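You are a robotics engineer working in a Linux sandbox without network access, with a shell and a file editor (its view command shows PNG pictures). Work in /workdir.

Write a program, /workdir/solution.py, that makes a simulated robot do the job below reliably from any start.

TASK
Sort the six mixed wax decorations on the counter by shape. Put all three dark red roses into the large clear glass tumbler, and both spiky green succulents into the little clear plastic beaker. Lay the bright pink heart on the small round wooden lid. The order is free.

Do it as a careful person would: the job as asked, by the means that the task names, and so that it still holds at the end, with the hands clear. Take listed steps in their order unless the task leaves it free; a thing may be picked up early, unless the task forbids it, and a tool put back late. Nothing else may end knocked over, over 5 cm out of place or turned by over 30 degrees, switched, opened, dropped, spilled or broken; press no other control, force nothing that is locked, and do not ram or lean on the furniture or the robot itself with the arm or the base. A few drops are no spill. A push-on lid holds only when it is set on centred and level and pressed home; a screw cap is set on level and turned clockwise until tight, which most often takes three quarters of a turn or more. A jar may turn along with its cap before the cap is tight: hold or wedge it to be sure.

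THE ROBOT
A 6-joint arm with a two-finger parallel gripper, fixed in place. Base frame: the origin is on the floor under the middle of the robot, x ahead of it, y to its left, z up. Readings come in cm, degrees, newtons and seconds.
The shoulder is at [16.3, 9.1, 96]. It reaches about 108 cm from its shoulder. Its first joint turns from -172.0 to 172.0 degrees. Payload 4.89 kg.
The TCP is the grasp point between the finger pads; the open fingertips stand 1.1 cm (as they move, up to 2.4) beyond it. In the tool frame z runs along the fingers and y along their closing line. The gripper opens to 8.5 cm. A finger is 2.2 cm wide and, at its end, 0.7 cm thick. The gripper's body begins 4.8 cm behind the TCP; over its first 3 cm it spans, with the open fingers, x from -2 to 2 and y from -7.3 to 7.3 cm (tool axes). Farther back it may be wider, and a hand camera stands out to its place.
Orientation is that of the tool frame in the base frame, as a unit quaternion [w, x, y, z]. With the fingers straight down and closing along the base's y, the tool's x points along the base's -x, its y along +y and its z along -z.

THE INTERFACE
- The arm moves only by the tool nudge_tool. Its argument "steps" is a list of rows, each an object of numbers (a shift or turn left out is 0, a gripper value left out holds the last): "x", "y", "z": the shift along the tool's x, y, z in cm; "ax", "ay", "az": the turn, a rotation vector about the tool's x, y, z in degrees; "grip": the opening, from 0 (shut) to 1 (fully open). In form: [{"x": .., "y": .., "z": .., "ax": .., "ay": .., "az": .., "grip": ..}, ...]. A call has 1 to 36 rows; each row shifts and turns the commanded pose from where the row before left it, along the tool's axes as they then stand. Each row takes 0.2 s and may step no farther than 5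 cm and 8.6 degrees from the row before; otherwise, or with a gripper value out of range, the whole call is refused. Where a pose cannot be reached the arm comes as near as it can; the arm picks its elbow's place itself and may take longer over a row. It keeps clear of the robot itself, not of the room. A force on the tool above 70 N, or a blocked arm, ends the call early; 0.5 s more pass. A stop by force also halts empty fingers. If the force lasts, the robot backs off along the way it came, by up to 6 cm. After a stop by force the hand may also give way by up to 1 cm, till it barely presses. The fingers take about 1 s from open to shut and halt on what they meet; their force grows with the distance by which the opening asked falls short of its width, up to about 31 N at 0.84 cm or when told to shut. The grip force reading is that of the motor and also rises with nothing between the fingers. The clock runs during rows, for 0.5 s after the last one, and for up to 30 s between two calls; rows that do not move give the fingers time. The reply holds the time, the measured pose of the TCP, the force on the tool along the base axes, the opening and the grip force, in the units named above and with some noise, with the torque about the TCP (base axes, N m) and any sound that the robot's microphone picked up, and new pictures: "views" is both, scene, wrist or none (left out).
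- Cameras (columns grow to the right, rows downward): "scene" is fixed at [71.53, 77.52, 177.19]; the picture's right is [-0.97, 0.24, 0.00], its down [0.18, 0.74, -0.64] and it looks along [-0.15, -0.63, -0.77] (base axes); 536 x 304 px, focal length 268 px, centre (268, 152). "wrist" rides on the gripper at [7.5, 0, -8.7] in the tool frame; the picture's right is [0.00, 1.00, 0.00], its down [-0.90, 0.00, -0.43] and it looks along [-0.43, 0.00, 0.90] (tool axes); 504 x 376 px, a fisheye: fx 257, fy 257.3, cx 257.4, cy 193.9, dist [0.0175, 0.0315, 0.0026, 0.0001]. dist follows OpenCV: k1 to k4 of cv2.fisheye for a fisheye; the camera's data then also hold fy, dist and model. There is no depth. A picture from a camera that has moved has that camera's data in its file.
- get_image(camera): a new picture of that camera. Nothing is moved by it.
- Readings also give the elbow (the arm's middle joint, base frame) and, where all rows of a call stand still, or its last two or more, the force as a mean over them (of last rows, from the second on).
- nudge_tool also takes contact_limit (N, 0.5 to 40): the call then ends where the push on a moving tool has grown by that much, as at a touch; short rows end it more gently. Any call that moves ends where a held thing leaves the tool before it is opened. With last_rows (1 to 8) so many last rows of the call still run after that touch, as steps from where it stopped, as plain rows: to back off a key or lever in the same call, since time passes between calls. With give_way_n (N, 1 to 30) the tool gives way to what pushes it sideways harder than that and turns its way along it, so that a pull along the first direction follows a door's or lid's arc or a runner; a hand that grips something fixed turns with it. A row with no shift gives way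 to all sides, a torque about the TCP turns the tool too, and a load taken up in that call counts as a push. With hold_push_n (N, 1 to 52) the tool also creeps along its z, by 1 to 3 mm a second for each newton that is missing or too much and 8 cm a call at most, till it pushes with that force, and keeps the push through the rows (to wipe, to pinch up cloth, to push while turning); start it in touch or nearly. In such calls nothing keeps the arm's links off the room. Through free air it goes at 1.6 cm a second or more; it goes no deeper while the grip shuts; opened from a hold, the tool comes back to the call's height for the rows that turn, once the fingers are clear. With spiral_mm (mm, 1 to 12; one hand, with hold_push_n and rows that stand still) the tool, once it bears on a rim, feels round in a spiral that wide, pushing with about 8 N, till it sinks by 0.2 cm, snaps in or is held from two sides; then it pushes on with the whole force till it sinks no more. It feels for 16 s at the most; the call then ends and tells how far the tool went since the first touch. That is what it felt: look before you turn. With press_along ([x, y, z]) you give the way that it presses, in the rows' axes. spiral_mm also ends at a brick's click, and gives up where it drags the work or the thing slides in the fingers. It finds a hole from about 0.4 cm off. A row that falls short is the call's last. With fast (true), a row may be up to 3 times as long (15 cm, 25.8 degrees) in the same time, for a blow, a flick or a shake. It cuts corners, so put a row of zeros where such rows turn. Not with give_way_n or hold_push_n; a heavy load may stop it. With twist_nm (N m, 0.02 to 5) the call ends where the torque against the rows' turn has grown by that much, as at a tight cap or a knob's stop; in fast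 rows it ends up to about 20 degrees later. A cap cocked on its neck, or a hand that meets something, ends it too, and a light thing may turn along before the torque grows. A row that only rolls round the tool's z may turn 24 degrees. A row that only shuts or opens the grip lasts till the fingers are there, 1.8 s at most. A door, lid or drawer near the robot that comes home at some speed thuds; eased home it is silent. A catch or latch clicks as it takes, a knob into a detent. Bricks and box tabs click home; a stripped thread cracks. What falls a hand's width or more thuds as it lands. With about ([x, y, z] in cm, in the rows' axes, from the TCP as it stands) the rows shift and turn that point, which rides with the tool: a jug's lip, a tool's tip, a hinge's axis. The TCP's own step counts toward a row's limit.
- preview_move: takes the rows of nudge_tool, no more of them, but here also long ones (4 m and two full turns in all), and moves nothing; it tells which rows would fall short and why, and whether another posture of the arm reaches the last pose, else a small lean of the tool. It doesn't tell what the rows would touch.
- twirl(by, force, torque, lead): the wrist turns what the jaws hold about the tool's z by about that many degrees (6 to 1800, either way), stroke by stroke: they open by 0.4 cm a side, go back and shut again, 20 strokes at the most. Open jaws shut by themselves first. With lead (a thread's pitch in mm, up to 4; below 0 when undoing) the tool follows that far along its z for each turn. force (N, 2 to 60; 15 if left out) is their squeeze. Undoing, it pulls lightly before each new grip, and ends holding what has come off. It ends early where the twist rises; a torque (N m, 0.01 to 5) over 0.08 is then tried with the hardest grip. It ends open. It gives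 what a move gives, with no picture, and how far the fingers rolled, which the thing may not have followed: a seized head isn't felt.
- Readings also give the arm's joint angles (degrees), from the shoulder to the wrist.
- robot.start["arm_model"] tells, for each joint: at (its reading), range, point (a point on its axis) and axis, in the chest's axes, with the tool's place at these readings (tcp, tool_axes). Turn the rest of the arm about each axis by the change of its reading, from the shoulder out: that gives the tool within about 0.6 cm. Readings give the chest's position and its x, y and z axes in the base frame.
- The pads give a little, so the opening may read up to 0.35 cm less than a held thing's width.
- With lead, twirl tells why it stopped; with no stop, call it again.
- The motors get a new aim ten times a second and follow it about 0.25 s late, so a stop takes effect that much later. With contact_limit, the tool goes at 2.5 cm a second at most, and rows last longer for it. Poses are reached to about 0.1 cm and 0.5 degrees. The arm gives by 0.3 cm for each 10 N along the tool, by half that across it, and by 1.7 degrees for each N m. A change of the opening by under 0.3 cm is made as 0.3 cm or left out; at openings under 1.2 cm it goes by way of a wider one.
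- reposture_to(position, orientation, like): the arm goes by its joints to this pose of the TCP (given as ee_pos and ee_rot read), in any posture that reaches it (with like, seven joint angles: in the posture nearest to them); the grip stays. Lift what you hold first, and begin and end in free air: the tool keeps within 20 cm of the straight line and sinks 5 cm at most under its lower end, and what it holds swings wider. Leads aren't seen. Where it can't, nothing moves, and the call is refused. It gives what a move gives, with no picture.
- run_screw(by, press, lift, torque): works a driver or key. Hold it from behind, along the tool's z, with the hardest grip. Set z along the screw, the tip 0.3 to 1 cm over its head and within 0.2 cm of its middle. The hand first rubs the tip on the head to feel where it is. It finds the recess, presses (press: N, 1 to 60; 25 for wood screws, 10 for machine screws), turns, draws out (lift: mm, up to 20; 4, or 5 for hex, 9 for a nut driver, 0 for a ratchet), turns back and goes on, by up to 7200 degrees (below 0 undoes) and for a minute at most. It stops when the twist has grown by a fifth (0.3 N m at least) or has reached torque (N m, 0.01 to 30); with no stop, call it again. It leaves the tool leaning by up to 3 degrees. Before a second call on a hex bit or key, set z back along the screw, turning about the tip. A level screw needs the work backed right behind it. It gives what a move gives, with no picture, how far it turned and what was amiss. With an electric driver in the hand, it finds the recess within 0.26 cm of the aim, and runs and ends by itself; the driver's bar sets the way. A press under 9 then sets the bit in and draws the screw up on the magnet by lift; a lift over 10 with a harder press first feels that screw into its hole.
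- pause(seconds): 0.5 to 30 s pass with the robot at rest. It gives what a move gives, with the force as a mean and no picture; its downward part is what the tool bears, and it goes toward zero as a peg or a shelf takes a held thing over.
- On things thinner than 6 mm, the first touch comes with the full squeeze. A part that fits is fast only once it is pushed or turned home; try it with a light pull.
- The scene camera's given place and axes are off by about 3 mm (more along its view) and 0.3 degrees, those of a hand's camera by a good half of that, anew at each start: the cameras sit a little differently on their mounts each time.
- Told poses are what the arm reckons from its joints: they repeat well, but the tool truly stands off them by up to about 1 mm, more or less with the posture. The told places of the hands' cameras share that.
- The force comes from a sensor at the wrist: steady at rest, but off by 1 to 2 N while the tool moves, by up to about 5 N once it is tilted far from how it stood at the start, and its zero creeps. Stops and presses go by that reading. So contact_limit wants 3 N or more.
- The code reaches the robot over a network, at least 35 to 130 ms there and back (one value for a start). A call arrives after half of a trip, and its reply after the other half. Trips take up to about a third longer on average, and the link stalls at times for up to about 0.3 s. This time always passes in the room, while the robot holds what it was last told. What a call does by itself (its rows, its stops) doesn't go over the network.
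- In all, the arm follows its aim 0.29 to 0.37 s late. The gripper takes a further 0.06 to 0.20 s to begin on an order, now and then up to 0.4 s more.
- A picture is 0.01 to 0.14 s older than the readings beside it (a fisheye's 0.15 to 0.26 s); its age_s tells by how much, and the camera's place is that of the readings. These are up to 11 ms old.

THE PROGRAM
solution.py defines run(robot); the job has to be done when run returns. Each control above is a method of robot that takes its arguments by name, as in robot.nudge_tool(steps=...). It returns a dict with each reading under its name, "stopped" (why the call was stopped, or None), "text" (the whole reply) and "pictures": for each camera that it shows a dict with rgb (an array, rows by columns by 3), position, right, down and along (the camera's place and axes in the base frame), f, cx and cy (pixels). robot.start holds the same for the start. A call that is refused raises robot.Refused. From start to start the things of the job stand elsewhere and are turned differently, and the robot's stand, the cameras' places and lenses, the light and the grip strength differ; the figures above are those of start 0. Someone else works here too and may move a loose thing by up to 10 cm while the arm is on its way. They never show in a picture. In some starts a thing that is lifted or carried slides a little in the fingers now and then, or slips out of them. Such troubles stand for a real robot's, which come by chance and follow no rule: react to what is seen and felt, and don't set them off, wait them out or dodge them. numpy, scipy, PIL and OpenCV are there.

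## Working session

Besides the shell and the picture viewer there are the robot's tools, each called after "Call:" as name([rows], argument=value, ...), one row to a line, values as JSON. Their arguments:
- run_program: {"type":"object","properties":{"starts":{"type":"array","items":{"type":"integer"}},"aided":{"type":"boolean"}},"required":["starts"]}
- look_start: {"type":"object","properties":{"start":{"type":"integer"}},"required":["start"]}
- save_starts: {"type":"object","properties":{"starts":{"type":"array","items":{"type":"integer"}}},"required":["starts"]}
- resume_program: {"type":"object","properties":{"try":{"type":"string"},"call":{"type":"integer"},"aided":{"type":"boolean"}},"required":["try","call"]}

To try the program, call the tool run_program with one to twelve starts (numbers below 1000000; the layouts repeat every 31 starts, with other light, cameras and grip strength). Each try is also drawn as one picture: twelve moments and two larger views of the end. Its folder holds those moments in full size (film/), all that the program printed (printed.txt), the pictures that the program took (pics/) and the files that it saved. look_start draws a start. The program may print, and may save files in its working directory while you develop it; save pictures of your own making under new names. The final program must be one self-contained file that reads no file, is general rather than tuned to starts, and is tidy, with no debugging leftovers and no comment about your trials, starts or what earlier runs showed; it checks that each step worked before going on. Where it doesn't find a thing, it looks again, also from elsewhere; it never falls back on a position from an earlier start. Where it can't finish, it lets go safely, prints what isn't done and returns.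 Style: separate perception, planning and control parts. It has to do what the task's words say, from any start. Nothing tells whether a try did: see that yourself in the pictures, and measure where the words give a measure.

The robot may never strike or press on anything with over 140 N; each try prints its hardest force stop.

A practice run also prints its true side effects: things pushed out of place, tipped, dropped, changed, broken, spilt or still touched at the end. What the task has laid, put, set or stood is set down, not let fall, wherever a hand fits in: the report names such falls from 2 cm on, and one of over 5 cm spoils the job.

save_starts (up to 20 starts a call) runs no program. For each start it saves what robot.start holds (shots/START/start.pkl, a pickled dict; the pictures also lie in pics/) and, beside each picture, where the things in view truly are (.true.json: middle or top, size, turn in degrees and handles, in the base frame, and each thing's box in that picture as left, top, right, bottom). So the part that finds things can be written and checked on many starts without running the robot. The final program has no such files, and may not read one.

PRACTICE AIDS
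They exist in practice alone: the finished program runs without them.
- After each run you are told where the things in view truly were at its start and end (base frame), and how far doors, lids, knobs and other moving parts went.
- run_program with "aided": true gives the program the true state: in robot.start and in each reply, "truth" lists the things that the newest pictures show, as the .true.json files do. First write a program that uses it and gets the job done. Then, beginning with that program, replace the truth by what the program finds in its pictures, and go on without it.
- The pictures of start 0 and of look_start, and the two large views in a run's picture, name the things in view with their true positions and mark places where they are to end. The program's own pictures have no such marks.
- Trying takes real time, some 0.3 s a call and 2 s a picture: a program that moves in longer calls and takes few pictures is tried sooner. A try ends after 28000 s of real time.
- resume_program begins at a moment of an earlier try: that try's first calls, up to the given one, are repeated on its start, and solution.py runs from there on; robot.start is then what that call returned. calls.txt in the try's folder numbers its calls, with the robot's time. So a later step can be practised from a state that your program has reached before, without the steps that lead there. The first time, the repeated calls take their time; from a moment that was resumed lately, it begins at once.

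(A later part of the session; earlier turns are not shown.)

```bash
cd /workdir; ls; ls dev runs; wc -l dev/prog.py; sed -n 1,420p dev/prog.py
```

```text
dev
pics
runs
shots
solution.py
start0
dev:
base.py
build.sh
cam.py
data.py
logs.py
mont.py
perc.py
prog.py
t1.py
t2.py
t3.py
t4.py
t5.py
t6.py
t7.py
t8.py
t9.py
wrap.py

runs:
003_start0
004_start0
005_start0
006_start0
007_start0
007_start1
008_start0
009_start1
009_start10
009_start13
009_start16
009_start17
009_start2
009_start21
009_start30
009_start4
009_start6
009_start8
009_start9
010_start1
011_start1
931 dev/prog.py
"""Sorts wax decorations by shape: roses into the glass, succulents into the beaker, the heart onto the lid.

Lengths are in cm, angles in degrees and forces in N. A "place" is an (x, y) pair in the base frame.
"""
from collections import Counter
from dataclasses import dataclass, replace
from typing import Callable, NamedTuple, Optional

import cv2
import numpy as np
from scipy.spatial.transform import Rotation


# ======================================================================================================
# The robot's build
# ======================================================================================================

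SHOULDER = np.array([6.0, 0.0, 96.0])   # on the axis of the first joint
ARM_SPAN = 80.3                         # upper arm and forearm, nearly stretched
WRIST_ASIDE, WRIST_LINK, TOOL_LENGTH = 13.4, 10.0, 24.2
FULL_GAP = 8.5
FINGER_HALF_WIDTH, FINGER_THICKNESS, KNUCKLE_BEHIND_TIP = 1.1, 1.4, 4.2


def tip_length(gap):
    """How far the fingertips stand beyond the TCP; the fingers swing forward as they close."""
    return 5.75 * np.cos(np.arcsin((gap / 2 - 0.57) / 5.75)) - 3.3


def box(xs, ys, zs):
    """Points over a box that is given by its bounds."""
    return np.array([(x, y, z) for x in np.linspace(*xs, 3) for y in np.linspace(*ys, 3) for z in zs])


def finger_parts(gap):
    """Tip, shank and knuckle of both fingers as convex sets of points in the tool frame."""
    tip, inner = tip_length(gap), gap / 2
    across, knuckle = (-FINGER_HALF_WIDTH, FINGER_HALF_WIDTH), tip - KNUCKLE_BEHIND_TIP
    parts = [box(across, (inner, inner + 0.7), (tip, tip - 0.8)),
             box(across, (inner, inner + FINGER_THICKNESS), (tip - 0.8, knuckle)),
             np.vstack([box(across, (inner, inner + 3.1), (knuckle,)),
                        box((-1.9, 1.9), (inner - 0.3, 6.0), (tip - 8.0,))])]
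    return parts + [part * (1, -1, 1) for part in parts]


def hand_points(gap):
    """Points over the fingers, the palm and the hand camera in the tool frame."""
    palm, camera = box((-3.8, 3.8), (-4.5, 4.5), (-8.0,)), box((5.0, 10.0), (-2.5, 2.5), (-6.5,))
    return np.vstack(finger_parts(gap) + [palm, camera])


def wrap(angle):
    return (angle + 180) % 360 - 180


def heading(angle):
    return np.array([np.cos(np.radians(angle)), np.sin(np.radians(angle))])


def distance(first, second):
    """Distance on the level."""
    return float(np.hypot(first[0] - second[0], first[1] - second[1]))


def bearing(place):
    return float(np.degrees(np.arctan2(place[1] - SHOULDER[1], place[0] - SHOULDER[0])))


# ======================================================================================================
# Perception
# ======================================================================================================

LIGHT, WARM, GREEN = range(3)   # colour channels: log brightness, yellow against blue, green against red


class Hand(NamedTuple):
    position: np.ndarray
    axes: np.ndarray
    gap: float
    carrying: bool


class View:
    """A picture with its camera model; for the hand camera also with the state of the hand."""

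    def __init__(self, picture, hand=None, mount_error=(0.0, 0.0, 0.0)):
        self.hand = hand
        self.origin = np.array(picture["position"], float) - (hand.axes @ mount_error if hand else 0)
        self.axes = np.array([picture["right"], picture["down"], picture["along"]], float)
        self.focal = np.array([picture["f"], picture.get("fy", picture["f"])], float)
        self.centre = np.array([picture["cx"], picture["cy"]], float) - 0.5
        self.fisheye = picture["dist"] if picture.get("model") == "fisheye" else None
        logs = np.log(np.asarray(picture["rgb"], np.float32) + 10)
        red, green, blue = cv2.split(cv2.GaussianBlur(logs, (0, 0), 0.8))
        self.colours = np.dstack([logs.mean(2), (red + green) / 2 - blue, green - red])
        self.clear = self._clear_of_hand() & (np.max(picture["rgb"], axis=2) > 2)

    def _image_radius(self, angle):
        if self.fisheye is None:
            return np.tan(np.minimum(angle, 1.5))
        return angle * (1 + sum(k * angle ** (2 * i + 2) for i, k in enumerate(self.fisheye)))

    def pixels(self, points):
        local = (np.asarray(points, float) - self.origin) @ self.axes.T
        aside = np.maximum(np.linalg.norm(local[..., :2], axis=-1, keepdims=True), 1e-9)
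        radius = self._image_radius(np.arctan2(aside, local[..., 2:]))
        return self.centre + self.focal * local[..., :2] * radius / aside

    def rays(self, pixels):
        flat = (np.asarray(pixels, float) - self.centre) / self.focal
        radius = np.maximum(np.linalg.norm(flat, axis=-1, keepdims=True), 1e-9)
        angles = np.linspace(0, 1.5, 1000)
        angle = np.interp(radius, self._image_radius(angles), angles)
        return np.concatenate([flat / radius * np.sin(angle), np.cos(angle)], -1) @ self.axes

    def point_at(self, ray, z):
        return self.origin + ray * (z - self.origin[2]) / ray[2]

    def _clear_of_hand(self):
        hidden = np.zeros(self.colours.shape[:2], np.uint8)
        if self.hand:
            position, axes, gap, carrying = self.hand
            held = box((-1.7, 1.7), (-gap / 2, gap / 2), (tip_length(gap), 0.0))
            for part in finger_parts(gap) + [held] * carrying:
                outline = self.pixels(position + part @ axes.T).round().astype(np.int32)
                cv2.fillConvexPoly(hidden, cv2.convexHull(outline), 1)
            hidden[int(self.pixels(position + axes[:, 2] * (tip_length(gap) - 5.5))[1]):] = 1
        return cv2.dilate(hidden, np.ones((7, 7), np.uint8)) == 0

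    def from_above(self, middle, z, cells, cell):
        """The colours on a square grid in the plane at height z; NaN where it is not seen."""
        steps = np.arange(-cells, cells + 1) * cell
        x, y = np.meshgrid(middle[0] + steps, middle[1] + steps, indexing="ij")
        where = self.pixels(np.dstack([x, y, np.full_like(x, z)])).astype(np.float32)
        return resample(np.where(self.clear[..., None], self.colours, np.nan), where[..., 1], where[..., 0])


def resample(image, rows, columns):
    return cv2.remap(image, columns, rows, cv2.INTER_LINEAR, borderValue=(np.nan,) * 4)


# Each cue rates a spot on an outline from at(d), the colours d cm outside of it; 1 is a clear match.

def dark_line(at):
    return (np.minimum(at(-0.4), at(0.4)) - at(0))[..., LIGHT] / 0.35


def pale_line(at):
    inner, line, outer = (at(offset) @ np.float32([1, -1.5, 0]) for offset in (-0.25, 0, 0.25))
    return (line - np.maximum(inner, outer)) / 0.1


def pale_patch(at):
    inner, outer = at(-0.4), at(0.5)
    paler = (np.minimum(outer, at(1.1)) - inner)[..., WARM] / 0.04
    change = np.abs(outer - inner)
    return np.minimum(paler, 3 - np.maximum(change[..., LIGHT] / 0.12, change[..., GREEN] / 0.05))


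def warm_patch(at):
    return (np.minimum(at(-0.4), at(-1.5)) - at(0.5))[..., WARM] / 0.08


def dark_patch(at):
    return (np.minimum(at(0.5), at(1.2)) - np.maximum(at(-0.7), at(-1.5)))[..., LIGHT] / 0.3


@dataclass(frozen=True)
class Round:
    """An upright round thing on the counter."""
    name: str
    radius: float                   # at its top
    height: float
    foot: float                     # radius at the counter, if the foot belongs to the outline sought
    cue: Callable
    sure: float                     # outline score from which it counts as found
    rim_cue: Optional[Callable] = None      # a finer cue that shows only from near
    floor: Optional[float] = None   # height of the inner floor, if it is hollow
    sticks_out: float = 0.0         # how far its contents stand above its top


GLASS = Round("glass", 3.8, 9.1, 0.0, dark_line, 0.42, floor=1.35)
BEAKER = Round("beaker", 2.6, 6.3, 2.0, pale_patch, 0.78, rim_cue=pale_line, floor=0.4)
LID = Round("lid", 4.2, 1.5, 4.2, warm_patch, 0.58)
TRIVET = Round("trivet", 9.5, 1.0, 9.5, warm_patch, 0.55)
WICK_TIN = Round("wick tin", 3.85, 6.0, 0.0, dark_patch, 0.68, floor=0.2, sticks_out=6.2)
ROUNDS = (GLASS, BEAKER, LID, TRIVET, WICK_TIN)


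@dataclass(frozen=True)
class Kind:
    name: str
    count: int
    home: Round


ROSE, SUCCULENT, HEART = Kind("rose", 3, GLASS), Kind("succulent", 2, BEAKER), Kind("heart", 1, LID)
KINDS = (ROSE, SUCCULENT, HEART)
PIECE_HEIGHT, PIECE_MIDDLE = 2.4, 0.7    # of the tallest piece; of the middle of a piece's outline


class Sighting(NamedTuple):
    score: float
    place: np.ndarray


def outline_scores(view, thing, cue, counter, middle, reach, cell, least_seen, sides):
    """How well the thing's outline fits the picture, for a square grid of places around `middle`."""
    top, grain = counter + thing.height, min(cell, 0.15)
    cells = int((reach + thing.radius + (8 if thing.foot else 2)) / grain)
    plan = view.from_above(middle, top, cells, grain)
    steps = np.arange(-int(reach / cell), int(reach / cell) + 1, dtype=np.float32) * cell
    centres = np.dstack(np.meshgrid(steps, steps, indexing="ij"))
    shrink = np.float32((view.origin[2] - top) / (view.origin[2] - counter))
    foot_shift = (np.float32(view.origin[:2] - middle) - centres) * (1 - shrink)
    total, seen = np.zeros((2, len(steps), len(steps)), np.float32)
    for angle in np.arange(sides) * 360 / sides:
        way = np.float32(heading(angle))
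        edge = centres + thing.radius * way
        if thing.foot:
            foot_is_outermost = foot_shift @ way + thing.foot * shrink > thing.radius
            edge = np.where(foot_is_outermost[..., None], centres + foot_shift + thing.foot * shrink * way, edge)
        votes = np.tanh(cue(lambda offset: resample(plan, *cv2.split((edge + offset * way) / grain + cells))))
        seen += np.isfinite(votes)
        total += np.nan_to_num(votes)
    return total / np.maximum(seen, least_seen * sides)


def best_of(scores, middle, cell):
    best = np.unravel_index(cv2.GaussianBlur(scores, (0, 0), 0.7).argmax(), scores.shape)
    return Sighting(float(scores[best]), middle + (np.array(best) - len(scores) // 2) * cell)


def find_round(view, thing, counter, middle, reach):
    """Searches a wide area."""
    cell = 0.2 if thing.cue is dark_line else 0.4
    return best_of(outline_scores(view, thing, thing.cue, counter, middle, reach, cell, 0.7, 32), middle, cell)


def pinpoint_round(view, thing, counter, expected, reach, least_seen):
    """The exact place of a thing below the hand, which hides part of it."""
    outlines = [(thing, thing.cue)] + [(replace(thing, foot=0.0), thing.rim_cue)] * bool(thing.rim_cue)
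    sighting = Sighting(0.0, expected)
    for reach, cell in ((reach, 0.12), (0.3, 0.04)):
        scores = [outline_scores(view, shape, cue, counter, sighting.place, reach, cell, least_seen, 64)
                  for shape, cue in outlines]
        sighting = best_of(np.mean(scores, axis=0), sighting.place, cell)
    return sighting


class Blob(NamedTuple):
    """A patch of a decoration's colour."""
    kind: Kind
    ray: np.ndarray
    angle: float    # its diameter as seen from the camera, in radians
    whole: bool     # not cut by the fingers or the picture's edge


def find_blobs(view):
    light, warm, green = cv2.split(view.colours)
    daylight = np.percentile(light[view.clear], 70)
    inside = cv2.erode(np.uint8(view.clear), np.ones((3, 3), np.uint8), borderValue=0) > 0
    blobs = []
    for is_red, mask in ((True, green < -0.6), (False, (green > 0.08) & (1.5 * green + warm > 0.62))):
        count, labels = cv2.connectedComponents(cv2.morphologyEx(np.uint8(mask), cv2.MORPH_CLOSE, np.ones((3, 3))))
        for label in range(1, count):
            rows, columns = np.nonzero(labels == label)
            if len(rows) < 12 or (not is_red and np.median(warm[rows, columns]) < 0.27):
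                continue
            bright = np.median(light[rows, columns]) > daylight - 0.8
            ray = view.rays(np.c_[columns, rows]).mean(0)
            blobs.append(Blob((HEART if bright else ROSE) if is_red else SUCCULENT, ray / np.linalg.norm(ray),
                              2 * np.sqrt(len(rows) / np.pi) / view.focal[0], inside[rows, columns].all()))
    return [blob for blob in blobs if blob.ray[2] < -0.3]


def heart_direction(view, place, z):
    """The direction in which the heart points."""
    cells, cell = 22, 0.08
    red = view.from_above(place, z, cells, cell)[..., GREEN] < -0.6
    x, y = np.mgrid[-cells:cells + 1, -cells:cells + 1] * cell
    radius, angle = np.hypot(x, y), np.degrees(np.arctan2(y, x))

    def fit(direction):
        outline = np.interp(abs(wrap(angle - direction)), (0, 20, 55, 95, 135, 160, 180),
                            (1.35, 1.05, 0.85, 1.05, 1.2, 1.0, 0.7))
        return np.mean(red == (radius < outline))
    return max(range(0, 360, 5), key=fit)


@dataclass(eq=False)
class Piece:
    kind: Kind
    place: np.ndarray
    base: float         # height of what it lies on
    width: float
    seen_from: float    # distance of the camera


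class Scene:
    """What is known about the things on the counter."""

    def __init__(self, counter):
        self.counter = counter
        self.rounds = {}    # Round -> best Sighting
        self.loose = []     # pieces that are not yet where they belong

    def place_of(self, thing):
        """Where a thing is, or None unless it has been recognised for sure."""
        sighting = self.rounds.get(thing)
        return sighting.place if sighting and sighting.score >= thing.sure else None

    def top_of(self, thing):
        return self.counter + thing.height

    def note_rounds(self, view, things=ROUNDS):
        middle = view.point_at(view.axes[2], self.counter)[:2] / 2 + view.origin[:2] / 2
        for thing in things:
            sighting = find_round(view, thing, self.counter, middle, 42)
            if thing not in self.rounds or sighting.score > self.rounds[thing].score:
                self.rounds[thing] = sighting

    def is_over(self, thing, place, margin=0.0):
        centre = self.place_of(thing)
        return centre is not None and distance(place, centre) < thing.radius + margin

    def base_at(self, place):
        return max([self.top_of(thing) for thing in (TRIVET, LID) if self.is_over(thing, place)] + [self.counter])

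    def seen_in(self, view, blob, thing):
        """Whether a blob lies in a hollow thing, or on a flat one, as far as this view tells."""
        if thing.floor is None:
            return self.is_over(thing, view.point_at(blob.ray, self.top_of(thing) + PIECE_MIDDLE), -1.0)
        heights = self.counter + np.linspace(thing.floor + PIECE_MIDDLE, thing.height - 1, 6)
        return any(self.is_over(thing, view.point_at(blob.ray, z), -0.3) for z in heights)

    def pieces_in(self, view):
        """The loose pieces that a view shows in full."""
        pieces = []
        for blob in find_blobs(view):
            if not blob.whole or any(self.seen_in(view, blob, thing) for thing in (GLASS, BEAKER, blob.kind.home)):
                continue
            base = self.base_at(view.point_at(blob.ray, self.top_of(TRIVET) + PIECE_MIDDLE))
            middle = view.point_at(blob.ray, base + PIECE_MIDDLE)
            away = float(np.linalg.norm(middle - view.origin))
            if 1.4 < blob.angle * away < 4.2:
                pieces.append(Piece(blob.kind, middle[:2], base, blob.angle * away + 0.35, away))
        return pieces

    def note_pieces(self, view):
        """Takes the pieces of a view into the list of loose ones, and returns them."""
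        pieces = self.pieces_in(view)
        for piece in pieces:
            same = [known for known in self.loose if distance(known.place, piece.place) < 2.0]
            if all(piece.seen_from < known.seen_from + 3 for known in same):
                self.loose = [known for known in self.loose if known not in same] + [piece]
        return pieces


def mount_error(scene, first, second):
    """The hand camera's offset in the tool frame, from two views of the pieces with the hand turned between."""
    shifts = [a.place - b.place for a in scene.pieces_in(first) for b in scene.pieces_in(second)
              if distance(a.place, b.place) < 1.2]
    if len(shifts) < 2:
        return np.zeros(3)
    turned = (first.hand.axes - second.hand.axes)[:2, :2]
    return np.append(np.linalg.solve(turned, np.median(shifts, axis=0)), 0.0)


# ======================================================================================================
# Planning
# ======================================================================================================

TRAVEL_HEIGHT = 15.0    # of the TCP over the counter: the fingers pass over the wicks, the wrist under the shelf
SURVEY_HEIGHT = 28.0


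@dataclass(frozen=True)
class Pose:
    """A pose of the TCP. With no twist the fingers close across the line from the robot and the camera is on the
    robot's side; lean tips the fingers away from the camera, about their closing line."""
    place: np.ndarray
    z: float
    twist: float = 0.0
    lean: float = 0.0

    @property
    def position(self):
        return np.append(self.place, self.z)

    @property
    def yaw(self):
        return bearing(self.place) + self.twist

    @property
    def axes(self):
        return Rotation.from_euler("ZY", (self.yaw, 180 - self.lean), degrees=True).as_matrix()

    def toward(self, other, share):
        return Pose(*(mine + share * (theirs - mine) for mine, theirs in zip(vars(self).values(), vars(other).values())))


def in_reach(pose):
    along = pose.axes[:, 2]
    wrist = pose.position - TOOL_LENGTH * along - SHOULDER
    swing = np.degrees(np.arctan2(wrist[1], wrist[0]) - np.arcsin(min(1.0, WRIST_ASIDE / np.hypot(*wrist[:2]))))
    aside = np.append(heading(swing + 90), 0.0)
    link = np.cross(along, aside)
    return np.linalg.norm(wrist - WRIST_LINK * link / np.linalg.norm(link) - WRIST_ASIDE * aside) <= ARM_SPAN


def leaned_to_reach(pose):
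    """The pose with no more added lean than the arm needs to get there; None if no lean helps."""
    leaned = (replace(pose, lean=lean) for lean in np.arange(pose.lean, 55, 1.5))
    return next(filter(in_reach, leaned), None)


def tip_drop(gap, lean):
    """How far the lowest corner of the fingertips lies under the TCP."""
    return tip_length(gap) * np.cos(np.radians(lean)) + FINGER_HALF_WIDTH * np.sin(np.radians(lean))
```

```bash
cd /workdir; sed -n 420,1000p dev/prog.py
```

```text
    return tip_length(gap) * np.cos(np.radians(lean)) + FINGER_HALF_WIDTH * np.sin(np.radians(lean))


def fingertip_pose(place, z, gap, twist, lean):
    """The pose that has the fingertips around `place` with their lowest corner at height z."""
    ahead = tip_length(gap) * np.sin(np.radians(lean)) * heading(bearing(place) + twist)
    return Pose(place - ahead, z + tip_drop(gap, lean), twist, lean)


def vantage(scene, target, hub):
    """A high pose from which the hand camera sees `target`. It keeps to the robot's side of `hub`, a place on the
    counter's front half, because a shelf overhangs the back."""
    away = min(distance(target, SHOULDER) - 8, distance(hub, SHOULDER) - 6)
    lean = np.clip(np.degrees(np.arctan2(distance(target, SHOULDER) - away + 9, SURVEY_HEIGHT + 6)) - 15, 10, 35)
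    return leaned_to_reach(Pose(SHOULDER[:2] + away * heading(bearing(target)), scene.counter + SURVEY_HEIGHT, 0, lean))


def places_around(hub, offsets):
    """Places at (outward, leftward) offsets from `hub`, as seen from the robot."""
    return [hub + out * heading(bearing(hub)) + left * heading(bearing(hub) + 90) for out, left in offsets]


def obstacles_near(scene, place):
    """(place, radius, top) of everything but the piece at `place` and the thing that it lies in or on."""
    rounds = [(scene.place_of(thing), thing.radius + 0.7, scene.top_of(thing) + thing.sticks_out) for thing in ROUNDS
              if scene.place_of(thing) is not None and not scene.is_over(thing, place)]
    return rounds + [(piece.place, piece.width / 2, piece.base + PIECE_HEIGHT) for piece in scene.loose
                     if distance(piece.place, place) > 1.5]


def clearance(pose, gap, obstacles):
    """The least room, on the level, between the hand and the obstacles."""
    points = pose.position + hand_points(gap) @ pose.axes.T
    rooms = [np.linalg.norm(points[points[:, 2] < top + 0.3, :2] - place, axis=1) - radius
             for place, radius, top in obstacles]
    return min((room.min() for room in rooms if len(room)), default=np.inf)


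class Approach(NamedTuple):
    merit: float
    twist: float
    lean: float


def plan_approach(scene, place, z, headroom, gap, direction=None, shunned=()):
    """The best twist and lean for bringing the fingertips straight down from z + headroom to z at `place`.

    `direction` is the yaw, either way round, that suits the piece; `shunned` holds twists that have failed."""
    obstacles, options = obstacles_near(scene, place), []
    for twist in range(-90, 91, 10):
        above = leaned_to_reach(Pose(place, z + headroom + tip_length(gap), twist))
        if above is None or leaned_to_reach(replace(above, z=scene.counter + TRAVEL_HEIGHT)) is None:
            continue
        room = clearance(fingertip_pose(place, z, gap, twist, above.lean), gap, obstacles)
        merit = min(room, 1.2) + 2 * min(room - 0.3, 0) - 0.003 * abs(twist) - 0.03 * above.lean
        merit -= sum(abs(wrap(2 * (twist - failed))) < 70 for failed in shunned)
        if direction is not None:
            merit -= 0.02 * abs(wrap(2 * (above.yaw - direction))) / 2
        options.append(Approach(merit, twist, above.lean))
    return max(options, default=None)


def spot_in_glass(gap, already_in):
    """The offset from the glass's middle, across the closing line, that spreads the roses over its floor."""
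    slack = np.sqrt(max((GLASS.radius - 0.4) ** 2 - (gap / 2 + FINGER_THICKNESS) ** 2, 0)) - FINGER_HALF_WIDTH
    return max(slack, 0) * (1, -1, 0)[already_in % 3]


# ======================================================================================================
# Control
# ======================================================================================================

class Setback(Exception):
    """A step did not work."""


class Dropped(Setback):
    """The piece has left the fingers."""


class Arm:
    GAP_STEP = 0.31     # the least change of the opening that the gripper makes
    SQUEEZE = 0.33      # asking this much less than a piece's width holds the wax without crushing it
    TOUCH = 3.0

    def __init__(self, robot):
        self.robot = robot
        self.reading = robot.start
        self.asked_gap = self.gap
        self.carrying = False
        self.mount_error = np.zeros(3)

    @property
    def position(self):
        return np.array(self.reading["ee_pos"], float)

    @property
    def axes(self):
        w, x, y, z = self.reading["ee_rot"]
        return Rotation.from_quat((x, y, z, w)).as_matrix()

    @property
    def gap(self):
        return float(self.reading["finger_gap"])

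    @property
    def pose(self):
        (_, closing, along), place = self.axes.T, self.position[:2]
        yaw = np.degrees(np.arctan2(-closing[0], closing[1]))
        lean = np.degrees(np.arctan2(along[:2] @ heading(yaw), -along[2]))
        return Pose(place, self.position[2], wrap(yaw - bearing(place)), lean)

    @property
    def tip_height(self):
        return self.position[2] - tip_drop(self.gap, self.pose.lean)

    def view_of(self, picture):
        return View(picture, Hand(self.position, self.axes, self.gap, self.carrying), self.mount_error)

    def look(self):
        return self.view_of(self.robot.get_image(camera="wrist")["pictures"]["wrist"])

    def _run(self, rows, **options):
        """Runs rows; True if none was cut short."""
        for first in range(0, len(rows), 36):
            self.reading = self.robot.nudge_tool(steps=rows[first:first + 36], **options)
            if self.carrying:
                stopped = self.reading["stopped"]
                self._keep_hold()
                if stopped:
                    return False
            elif self.reading["stopped"]:
                return False
        return True

    def _rows_to(self, goal, step):
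        start, position, axes = self.pose, self.position, self.axes
        turn = abs(goal.twist - start.twist) + abs(goal.lean - start.lean) + abs(bearing(goal.place) - bearing(start.place))
        count = int(max(np.linalg.norm(goal.position - position) / step, turn / 7)) + 1
        rows = []
        for index in range(1, count + 1):
            pose = start.toward(goal, index / count)
            shift = axes.T @ (pose.position - position)
            rotation = Rotation.from_matrix(axes.T @ pose.axes).as_rotvec(degrees=True)
            rows.append(dict(zip(("x", "y", "z", "ax", "ay", "az"), map(float, (*shift, *rotation)))))
            position, axes = pose.position, pose.axes
        return rows + [{}] * 3

    def move(self, goal, tolerance=0.5):
        """Goes straight to a pose through free air."""
        for _ in range(3):
            finished = self._run(self._rows_to(goal, 4.0))
            error = np.linalg.norm(goal.position - self.position)
            if not finished and np.linalg.norm(self.reading["contact_force"]) > 10:
                raise Setback("the arm met something on its way")
            if finished and error <= tolerance:
                return
        if error > 1.0:
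            raise Setback("the arm fell short of a pose")

    def feel_toward(self, goal, step):
        """Goes slowly toward a pose; True if a touch stopped it on the way."""
        return not self._run(self._rows_to(goal, step), contact_limit=self.TOUCH)

    def rise(self, z):
        """Draws straight up, leaning more only where the reach demands it."""
        pose = self.pose
        if pose.z < z - 0.5:
            self.move(leaned_to_reach(replace(pose, z=z)) or replace(pose, z=z))

    def travel(self, goal, z):
        """Goes to a pose, or to the spot over it, by way of the height z or more."""
        if goal is None:
            raise Setback("a pose is out of reach")
        self.rise(z)
        level = max(z, min(self.position[2], goal.z))
        if self.position[2] > level + 3:
            self.move(replace(self.pose, z=level))
        if goal.z > level + 3 or goal.z <= level:
            self.move(leaned_to_reach(replace(goal, z=level)) or replace(goal, z=level))
        if goal.z > level:
            self.move(goal)

    def set_gap(self, gap):
        self.asked_gap = min(gap, FULL_GAP)
        self.reading = self.robot.nudge_tool(steps=[{"grip": self.asked_gap / FULL_GAP}])

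    def _squeezes(self):
        return self.reading["gripper_force"] > 1.5 and self.gap > self.asked_gap + 0.06

    def pinch(self, width):
        """Closes in small steps on a piece of about that width and holds it lightly."""
        self.set_gap(width + self.GAP_STEP)
        while not self._squeezes():
            if self.asked_gap - self.GAP_STEP < 1.25:
                raise Setback("the fingers closed on nothing")
            self.set_gap(self.asked_gap - self.GAP_STEP)
        width = self.gap
        if width - self.asked_gap < self.SQUEEZE - 0.08:
            self.set_gap(self.asked_gap + self.GAP_STEP)
            self.set_gap(width - self.SQUEEZE)
        if not self._squeezes():
            raise Setback("the piece slid out of the pinch")
        self.carrying = True

    def _keep_hold(self):
        """Takes up the slack if the piece has slid to a narrower part; raises if it is gone."""
        if not self._squeezes() and self.asked_gap - self.GAP_STEP >= 1.25:
            self.set_gap(self.asked_gap - self.GAP_STEP)
        if not self._squeezes():
            self.carrying = False
            raise Dropped("the piece slipped out of the fingers")

    def release(self, gap):
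        self.carrying = False
        self.set_gap(gap)


# ======================================================================================================
# The job
# ======================================================================================================

class Sorter:
    USUAL_COUNTER_HEIGHT = 91.0     # serves until the fingers have felt the true height
    SURVEY = ((0, 0), (0, -24), (0, 24))
    WIDER_SURVEY = ((-14, -16), (14, -14), (14, 14), (0, -40), (-14, 14), (0, 38))
    OPENING = 0.5                   # by how much the fingers open to let go
    MOST_SETBACKS = 6               # for each kind

    def __init__(self, robot):
        self.robot = robot
        self.arm = Arm(robot)
        self.scene = Scene(self.USUAL_COUNTER_HEIGHT)
        self.hub = None             # where the pieces lay at first; the searches are laid out around it
        self.placed = Counter()
        self.setbacks = Counter()
        self.failed_twists = {kind: [] for kind in KINDS}
        self.drop_sites = []

    @property
    def travel_z(self):
        return self.scene.counter + TRAVEL_HEIGHT

    def travel(self, goal):
        self.arm.travel(goal, self.travel_z)

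    # ----- looking

    def find_hub(self):
        """Finds the trivet with the pieces in the first pictures, else by turning the hand where it is."""
        pictures, start = self.robot.start["pictures"], self.arm.pose

        def views():
            yield self.arm.view_of(pictures["wrist"])
            yield View(pictures["scene"])
            for twist in (0, -60, 60):
                self.arm.move(replace(start, twist=twist, lean=25))
                yield self.arm.look()
                yield View(self.robot.get_image(camera="scene")["pictures"]["scene"])

        for view in views():
            score, place = find_round(view, TRIVET, self.scene.counter, SHOULDER[:2] + (45, 0), 70)
            spots = [view.point_at(blob.ray, self.scene.top_of(TRIVET)) for blob in find_blobs(view)]
            if score >= TRIVET.sure and any(distance(spot, place) < TRIVET.radius + 2 for spot in spots):
                return place
        raise Setback("the decorations were not found")

    def look_at(self, target):
        """Takes in all that a high view toward `target` shows."""
        self.travel(vantage(self.scene, target, self.hub))
        view = self.arm.look()
        self.scene.note_rounds(view)
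        return view

    def survey(self):
        """Lists the loose pieces anew, looking farther afield while any are unaccounted for."""
        self.arm.rise(self.travel_z)
        self.arm.set_gap(FULL_GAP)
        self.scene.rounds, self.scene.loose = {}, []
        views = [self.look_at(target) for target in places_around(self.hub, self.SURVEY)]
        for kind in KINDS:
            self.search(kind.home)
        for view in views:
            self.scene.note_pieces(view)
        for target in self.drop_sites + places_around(self.hub, self.WIDER_SURVEY):
            loose = Counter(piece.kind for piece in self.scene.loose)
            if all(self.placed[kind] + loose[kind] >= kind.count for kind in KINDS):
                break
            self.scene.note_pieces(self.look_at(target))
        for kind, count in Counter(piece.kind for piece in self.scene.loose).items():
            self.placed[kind] = max(0, min(self.placed[kind], kind.count - count))

    def search(self, thing, first=()):
        """Looks from one place after another until a thing is recognised; returns its place or None."""
        targets = [*first, *places_around(self.hub, self.WIDER_SURVEY + self.SURVEY)]
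        tried = []
        while self.scene.place_of(thing) is None and targets:
            hint = self.scene.rounds.get(thing)
            promising = hint and hint.score > 0.8 * thing.sure and all(distance(hint.place, t) > 5 for t in tried)
            tried.append(hint.place if promising else targets.pop(0))
            self.look_at(tried[-1])
        return self.scene.place_of(thing)

    def calibrate(self):
        views = []
        place = SHOULDER[:2] + min(distance(self.hub, SHOULDER), 80) * heading(bearing(self.hub))
        for twist in (45, -45):
            self.travel(leaned_to_reach(Pose(place, self.travel_z, twist)))
            views.append(self.arm.look())
        self.arm.mount_error = mount_error(self.scene, *views)
        for view in views:
            view.origin -= view.hand.axes @ self.arm.mount_error
            self.scene.note_pieces(view)

    # ----- picking up

    LOOK_HEIGHT = 5.5   # of the fingertips over a piece's base, for the last look at it

    def plan_pick(self, piece, direction=None):
        return plan_approach(self.scene, piece.place, piece.base, self.LOOK_HEIGHT, piece.width + 1.0, direction,
                             self.failed_twists[piece.kind])

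    def next_piece(self):
        """The piece with the most room around it; of the roses, small ones go first, as they are easier to spread."""
        def merit(piece):
            approach = self.plan_pick(piece)
            return (approach.merit if approach else -9) - 0.6 * piece.width * (piece.kind is ROSE)
        return max((piece for piece in self.scene.loose if self.setbacks[piece.kind] < self.MOST_SETBACKS),
                   key=merit, default=None)

    def hover_over(self, piece):
        """Brings the open fingers low over a piece, following it if it is not where it was."""
        direction = None
        for _ in range(5):
            approach = self.plan_pick(piece, direction)
            if approach is None:
                self.scene.loose.remove(piece)
                raise Setback(f"a {piece.kind.name} lies out of reach")
            gap = piece.width + 1.0
            pose = fingertip_pose(piece.place, piece.base + self.LOOK_HEIGHT, gap, approach.twist, approach.lean)
            self.travel(pose)
            self.arm.set_gap(gap)
            if self.arm.feel_toward(pose, 1.0):
                self.failed_twists[piece.kind].append(approach.twist)
                raise Setback("the hand met something over the piece")
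            view = self.arm.look()
            self.scene.loose.remove(piece)
            seen = [new for new in self.scene.note_pieces(view) if new in self.scene.loose
                    and (new.kind is piece.kind or distance(new.place, piece.place) < 1.5)]
            if not seen:
                raise Setback(f"a {piece.kind.name} is no longer where it was")
            expected, piece = piece, min(seen, key=lambda new: distance(new.place, piece.place))
            if piece.kind is HEART and direction is None:
                direction = heart_direction(view, piece.place, piece.base + PIECE_MIDDLE)
                if abs(self.plan_pick(piece, direction).twist - approach.twist) > 10:
                    continue
            if distance(piece.place, expected.place) < 0.8:
                return piece, approach
        raise Setback(f"a {piece.kind.name} could not be pinpointed")

    def pick(self, piece):
        """Takes a piece at its foot, where it is widest: the fingertips first feel for the surface."""
        piece, approach = self.hover_over(piece)

        def at_height(height, gap=self.arm.gap):
            return fingertip_pose(piece.place, height, gap, approach.twist, approach.lean)

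        self.arm.move(at_height(piece.base + PIECE_HEIGHT + 1.0), tolerance=0.15)
        touched = (self.arm.feel_toward(at_height(piece.base + 0.4), 0.25)
                   or self.arm.feel_toward(at_height(piece.base - 1.2), 0.1))
        surface = self.arm.tip_height
        try:
            if not touched or surface > piece.base + 0.45:
                raise Setback("the fingertips did not reach the surface beside the piece")
            if piece.base == self.scene.top_of(TRIVET) and abs(surface - piece.base) < 0.5 and not self.placed:
                self.scene.counter += surface - piece.base
            self.arm.move(at_height(surface + 0.08, piece.width), tolerance=0.07)
            self.arm.pinch(piece.width)
        except Setback:
            self.failed_twists[piece.kind].append(approach.twist)
            self.arm.release(piece.width + 1.0)
            raise
        self.scene.loose.remove(piece)
        self.failed_twists[piece.kind].clear()
        return replace(piece, base=surface)

    # ----- putting down

    def follow(self, thing):
        """Looks at the thing below the hand and notes its exact place; returns how far off that was, or None."""
        expected = self.scene.place_of(thing)
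        score, place = pinpoint_round(self.arm.look(), thing, self.scene.counter, expected, 12, 0.6)
        if score < 0.5:
            return None
        self.scene.rounds[thing] = Sighting(1.0, place)
        return distance(place, expected)

    def is_still_there(self, thing):
        """Looks from close by, where the hand hides most of the thing."""
        expected = self.scene.place_of(thing)
        score, place = pinpoint_round(self.arm.look(), thing, self.scene.counter, expected, 2.5, 0.35)
        return score > 0.25 and distance(place, expected) < (1.2 if thing is LID else 0.6)

    def lowest_tip_height(self, thing, lean):
        """How low the fingertips go: into the glass until the knuckles are just over its rim, to just over the
        rim of the beaker, which is too narrow for them, and to just over the lid."""
        top = self.scene.top_of(thing)
        if thing is GLASS:
            return top - KNUCKLE_BEHIND_TIP + 0.3 + np.sin(np.radians(lean))
        return top + (0.25 if thing is BEAKER else 0.8)

    def lower_to(self, thing):
        """Brings the piece down to a container in stages, with a look at each. Returns the last pose's maker."""
        gap = self.arm.gap
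        for _ in range(6):
            place = self.scene.place_of(thing)
            if place is None:
                raise Setback(f"the {thing.name} was not found")
            near = self.scene.top_of(thing) + (3.0 if thing is LID else 1.2)
            lowest = self.lowest_tip_height(thing, 0)
            approach = plan_approach(self.scene, place, lowest, near - lowest, gap + self.OPENING)
            if approach is None:
                raise Setback(f"the {thing.name} is out of reach")
            aside = spot_in_glass(gap + self.OPENING, self.placed[ROSE]) if thing is GLASS and approach.lean < 3 else 0

            def at_height(height):
                centre = self.scene.place_of(thing)
                spot = centre + aside * heading(bearing(centre) + approach.twist)
                return fingertip_pose(spot, height, gap, approach.twist, approach.lean)

            self.travel(at_height(near))
            shift = self.follow(thing)
            if shift is None:
                del self.scene.rounds[thing]
                self.search(thing, places_around(place, ((0, 0), (-8, 10), (-8, -10))))
            elif shift < 1.5:
                lowest = self.lowest_tip_height(thing, approach.lean)
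                if not self.arm.feel_toward(at_height(near), 1.0) and self.is_still_there(thing):
                    self.arm.move(at_height(near), tolerance=0.12)
                    self.arm.feel_toward(at_height(lowest), 0.25)
                    if self.arm.tip_height < lowest + 0.8 and self.is_still_there(thing):
                        return at_height
                    self.arm.move(replace(self.arm.pose, z=at_height(near).z))
        raise Setback(f"the piece could not be brought to the {thing.name}")

    def deliver(self, piece):
        thing = piece.kind.home
        at_height = self.lower_to(thing)
        if thing is LID:
            top = self.scene.top_of(LID)
            if not self.arm.feel_toward(at_height(top - 0.5), 0.1):
                raise Setback("the lid was not felt under the heart")
            self.arm.move(replace(self.arm.pose, z=self.arm.position[2] + 0.08))
        self.arm.release(self.arm.gap + self.OPENING * (2 if thing is LID else 1))
        self.arm.move(replace(self.arm.pose, z=at_height(self.scene.top_of(thing) + 1.2).z))
        self.arm.rise(self.travel_z)
        view = self.arm.look()
        if not any(blob.kind.home is thing or blob.kind is not SUCCULENT is not piece.kind
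                   for blob in find_blobs(view) if self.scene.seen_in(view, blob, thing)):
            raise Dropped(f"the {piece.kind.name} is not seen at the {thing.name}")
        self.placed[piece.kind] += 1

    def put_back(self, piece):
        """Sets the piece in the fingers down where it came from."""
        approach = self.plan_pick(piece)

        def at_height(height):
            return fingertip_pose(piece.place, height, self.arm.gap, approach.twist, approach.lean)

        self.travel(at_height(piece.base + 1.0))
        if not self.arm.feel_toward(at_height(piece.base + 1.0), 0.4):
            self.arm.feel_toward(at_height(piece.base - 1.2), 0.1)
        self.arm.release(self.arm.gap + 1.0)

    # ----- the whole

    def sort_piece(self, piece):
        try:
            piece = self.pick(piece)
            self.deliver(piece)
        except Setback as setback:
            print(f"Trying again: {setback}.")
            self.setbacks[piece.kind] += 1
            if isinstance(setback, Dropped):
                self.drop_sites.insert(0, self.arm.pose.place)
            if self.arm.carrying:
                self.put_back(piece)

    def sort_all(self):
        self.hub = self.find_hub()
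        self.survey()
        self.calibrate()
        for _ in range(5):
            while piece := self.next_piece():
                self.sort_piece(piece)
            self.survey()
            if not self.next_piece():
                break

    def report(self):
        left = [f"{kind.count - self.placed[kind]} {kind.name}(s) not at the {kind.home.name}"
                for kind in KINDS if self.placed[kind] < kind.count]
        print("Not done: " + "; ".join(left) + "." if left else "All six decorations are sorted.")


def run(robot):
    sorter = Sorter(robot)
    try:
        sorter.sort_all()
    except (Setback, robot.Refused) as trouble:
        print(f"Stopped: {trouble}.")
    sorter.report()
```

```bash
cd /workdir; cat dev/wrap.py; cat dev/build.sh; cat dev/logs.py
```

```text
# ---------------- development wrapper (logging only) ----------------
import pickle as _pickle, traceback as _tb
_run = run
class _Proxy:
    def __init__(s, robot):
        s._r = robot; s.start = robot.start; s.Refused = robot.Refused; s.log = [('start', {}, dict(robot.start))]; s.n = 0
    def __getattr__(s, name):
        f = getattr(s._r, name)
        def g(**k):
            rep = f(**k); s.n += 1
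            d = dict(rep); d['pictures'] = {c: {a: b for a, b in p.items() if a != 'rgb'} for c, p in (rep.get('pictures') or {}).items()}
            if name != 'get_image': d.pop('truth', None)
            s.log.append((name, k, d))
            return rep
        return g
_OUT = []
def _say(*a):
    _OUT.append(' '.join(str(np.round(x, 2)) if isinstance(x, (np.ndarray, float)) else str(x) for x in a))
def _trace(cls, name, show):
    f = getattr(cls, name)
    def g(self, *a, **k):
        try: out = f(self, *a, **k)
        except Exception as e:
            _say('#%d' % _P.n, name, 'RAISED', repr(e)); raise
        _say('#%d' % _P.n, name, *show(self, a, out)); return out
    setattr(cls, name, g)
def _st(a): return ('t', a.reading['time'], 'at', a.position, 'tw %.0f ln %.0f' % (a.pose.twist, a.pose.lean), 'gap', a.gap, 'gf', a.reading['gripper_force'], 'F', a.reading.get('mean force', a.reading['contact_force']))
_trace(Sorter, 'find_hub', lambda s, a, o: (o,))
_trace(Sorter, 'look_at', lambda s, a, o: (a[0], {t.name: (round(v.score, 2), v.place.round(1).tolist()) for t, v in s.scene.rounds.items()}))
_trace(Sorter, 'survey', lambda s, a, o: ([(p.kind.name, p.place.round(1).tolist(), round(float(p.width), 1)) for p in s.scene.loose], {k.name: v for k, v in s.placed.items()}))
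_trace(Sorter, 'calibrate', lambda s, a, o: (s.arm.mount_error,))
_trace(Sorter, 'hover_over', lambda s, a, o: (o[0].kind.name, o[0].place, o[0].width, tuple(round(float(x), 2) for x in o[1])))
_trace(Sorter, 'pick', lambda s, a, o: (o.kind.name, 'surface', o.base, 'tip', s.arm.tip_height, *_st(s.arm)))
_trace(Sorter, 'follow', lambda s, a, o: (a[0].name, o, s.scene.place_of(a[0]), *_st(s.arm)))
_trace(Sorter, 'deliver', lambda s, a, o: (a[0].kind.name, *_st(s.arm)))
_trace(Arm, 'feel_toward', lambda s, a, o: (o, 'goal z', float(a[0].z), *_st(s)))
_trace(Arm, 'set_gap', lambda s, a, o: (float(a[0]), '->', s.gap, s.reading['gripper_force'], 'Fz', s.reading['contact_force'][2]))
_pp = pinpoint_round
def pinpoint_round(view, thing, counter, expected, *a):
    o = _pp(view, thing, counter, expected, *a)
    _say('#%d' % _P.n, 'pinpoint', thing.name, 'score', o.score, 'off', distance(o.place, expected), o.place); return o
def run(robot):
    global _P
    _P = _Proxy(robot); _OUT.clear()
    try: _run(_P)
    except Exception: print(_tb.format_exc())
    finally:
        open('trace.txt', 'w').write('\n'.join(_OUT) + '\n')
        _pickle.dump(_P.log, open('log.pkl', 'wb'))
#!/bin/bash
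# build.sh dev|final
cd /workdir
if [ "$1" = final ]; then cp dev/prog.py solution.py; else cat dev/prog.py dev/wrap.py > solution.py; fi
python3 -m py_compile solution.py && rm -rf __pycache__ && echo built $1
import cv2, pickle, glob, sys, numpy as np
sys.path.insert(0,'/workdir/dev')
from scipy.spatial.transform import Rotation as Rot
import prog
def quat_m(q): return Rot.from_quat([q[1],q[2],q[3],q[0]]).as_matrix()
def mount(d):
    for l in open(d+'/trace.txt'):
        if ' calibrate [' in l: return np.array([float(x) for x in l.split('[')[1].split(']')[0].split()])
    return np.zeros(3)
def shots(d):
    """yields n, view, last reading, truth, rgb"""
    L=pickle.load(open(d+'/log.pkl','rb')); m=mount(d); last=None
    for n,(name,k,r) in enumerate(L):
        if 'ee_pos' in r: last=r
        if 'wrist' in (r.get('pictures') or {}):
            pic=dict(r['pictures']['wrist'])
            if 'rgb' not in pic: pic['rgb']=cv2.imread(d+'/pics/%03d_wrist.png'%n)[:,:,::-1].copy()
            yield n,(lambda pic=pic,last=last: prog.View(pic,prog.Hand(np.array(last['ee_pos']),quat_m(last['ee_rot']),last['finger_gap'],last['gripper_force']>1.5),m)),last,[t for t in r.get('truth') or [] if 'size' in t and t['centre'][2]<120],pic['rgb']
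```

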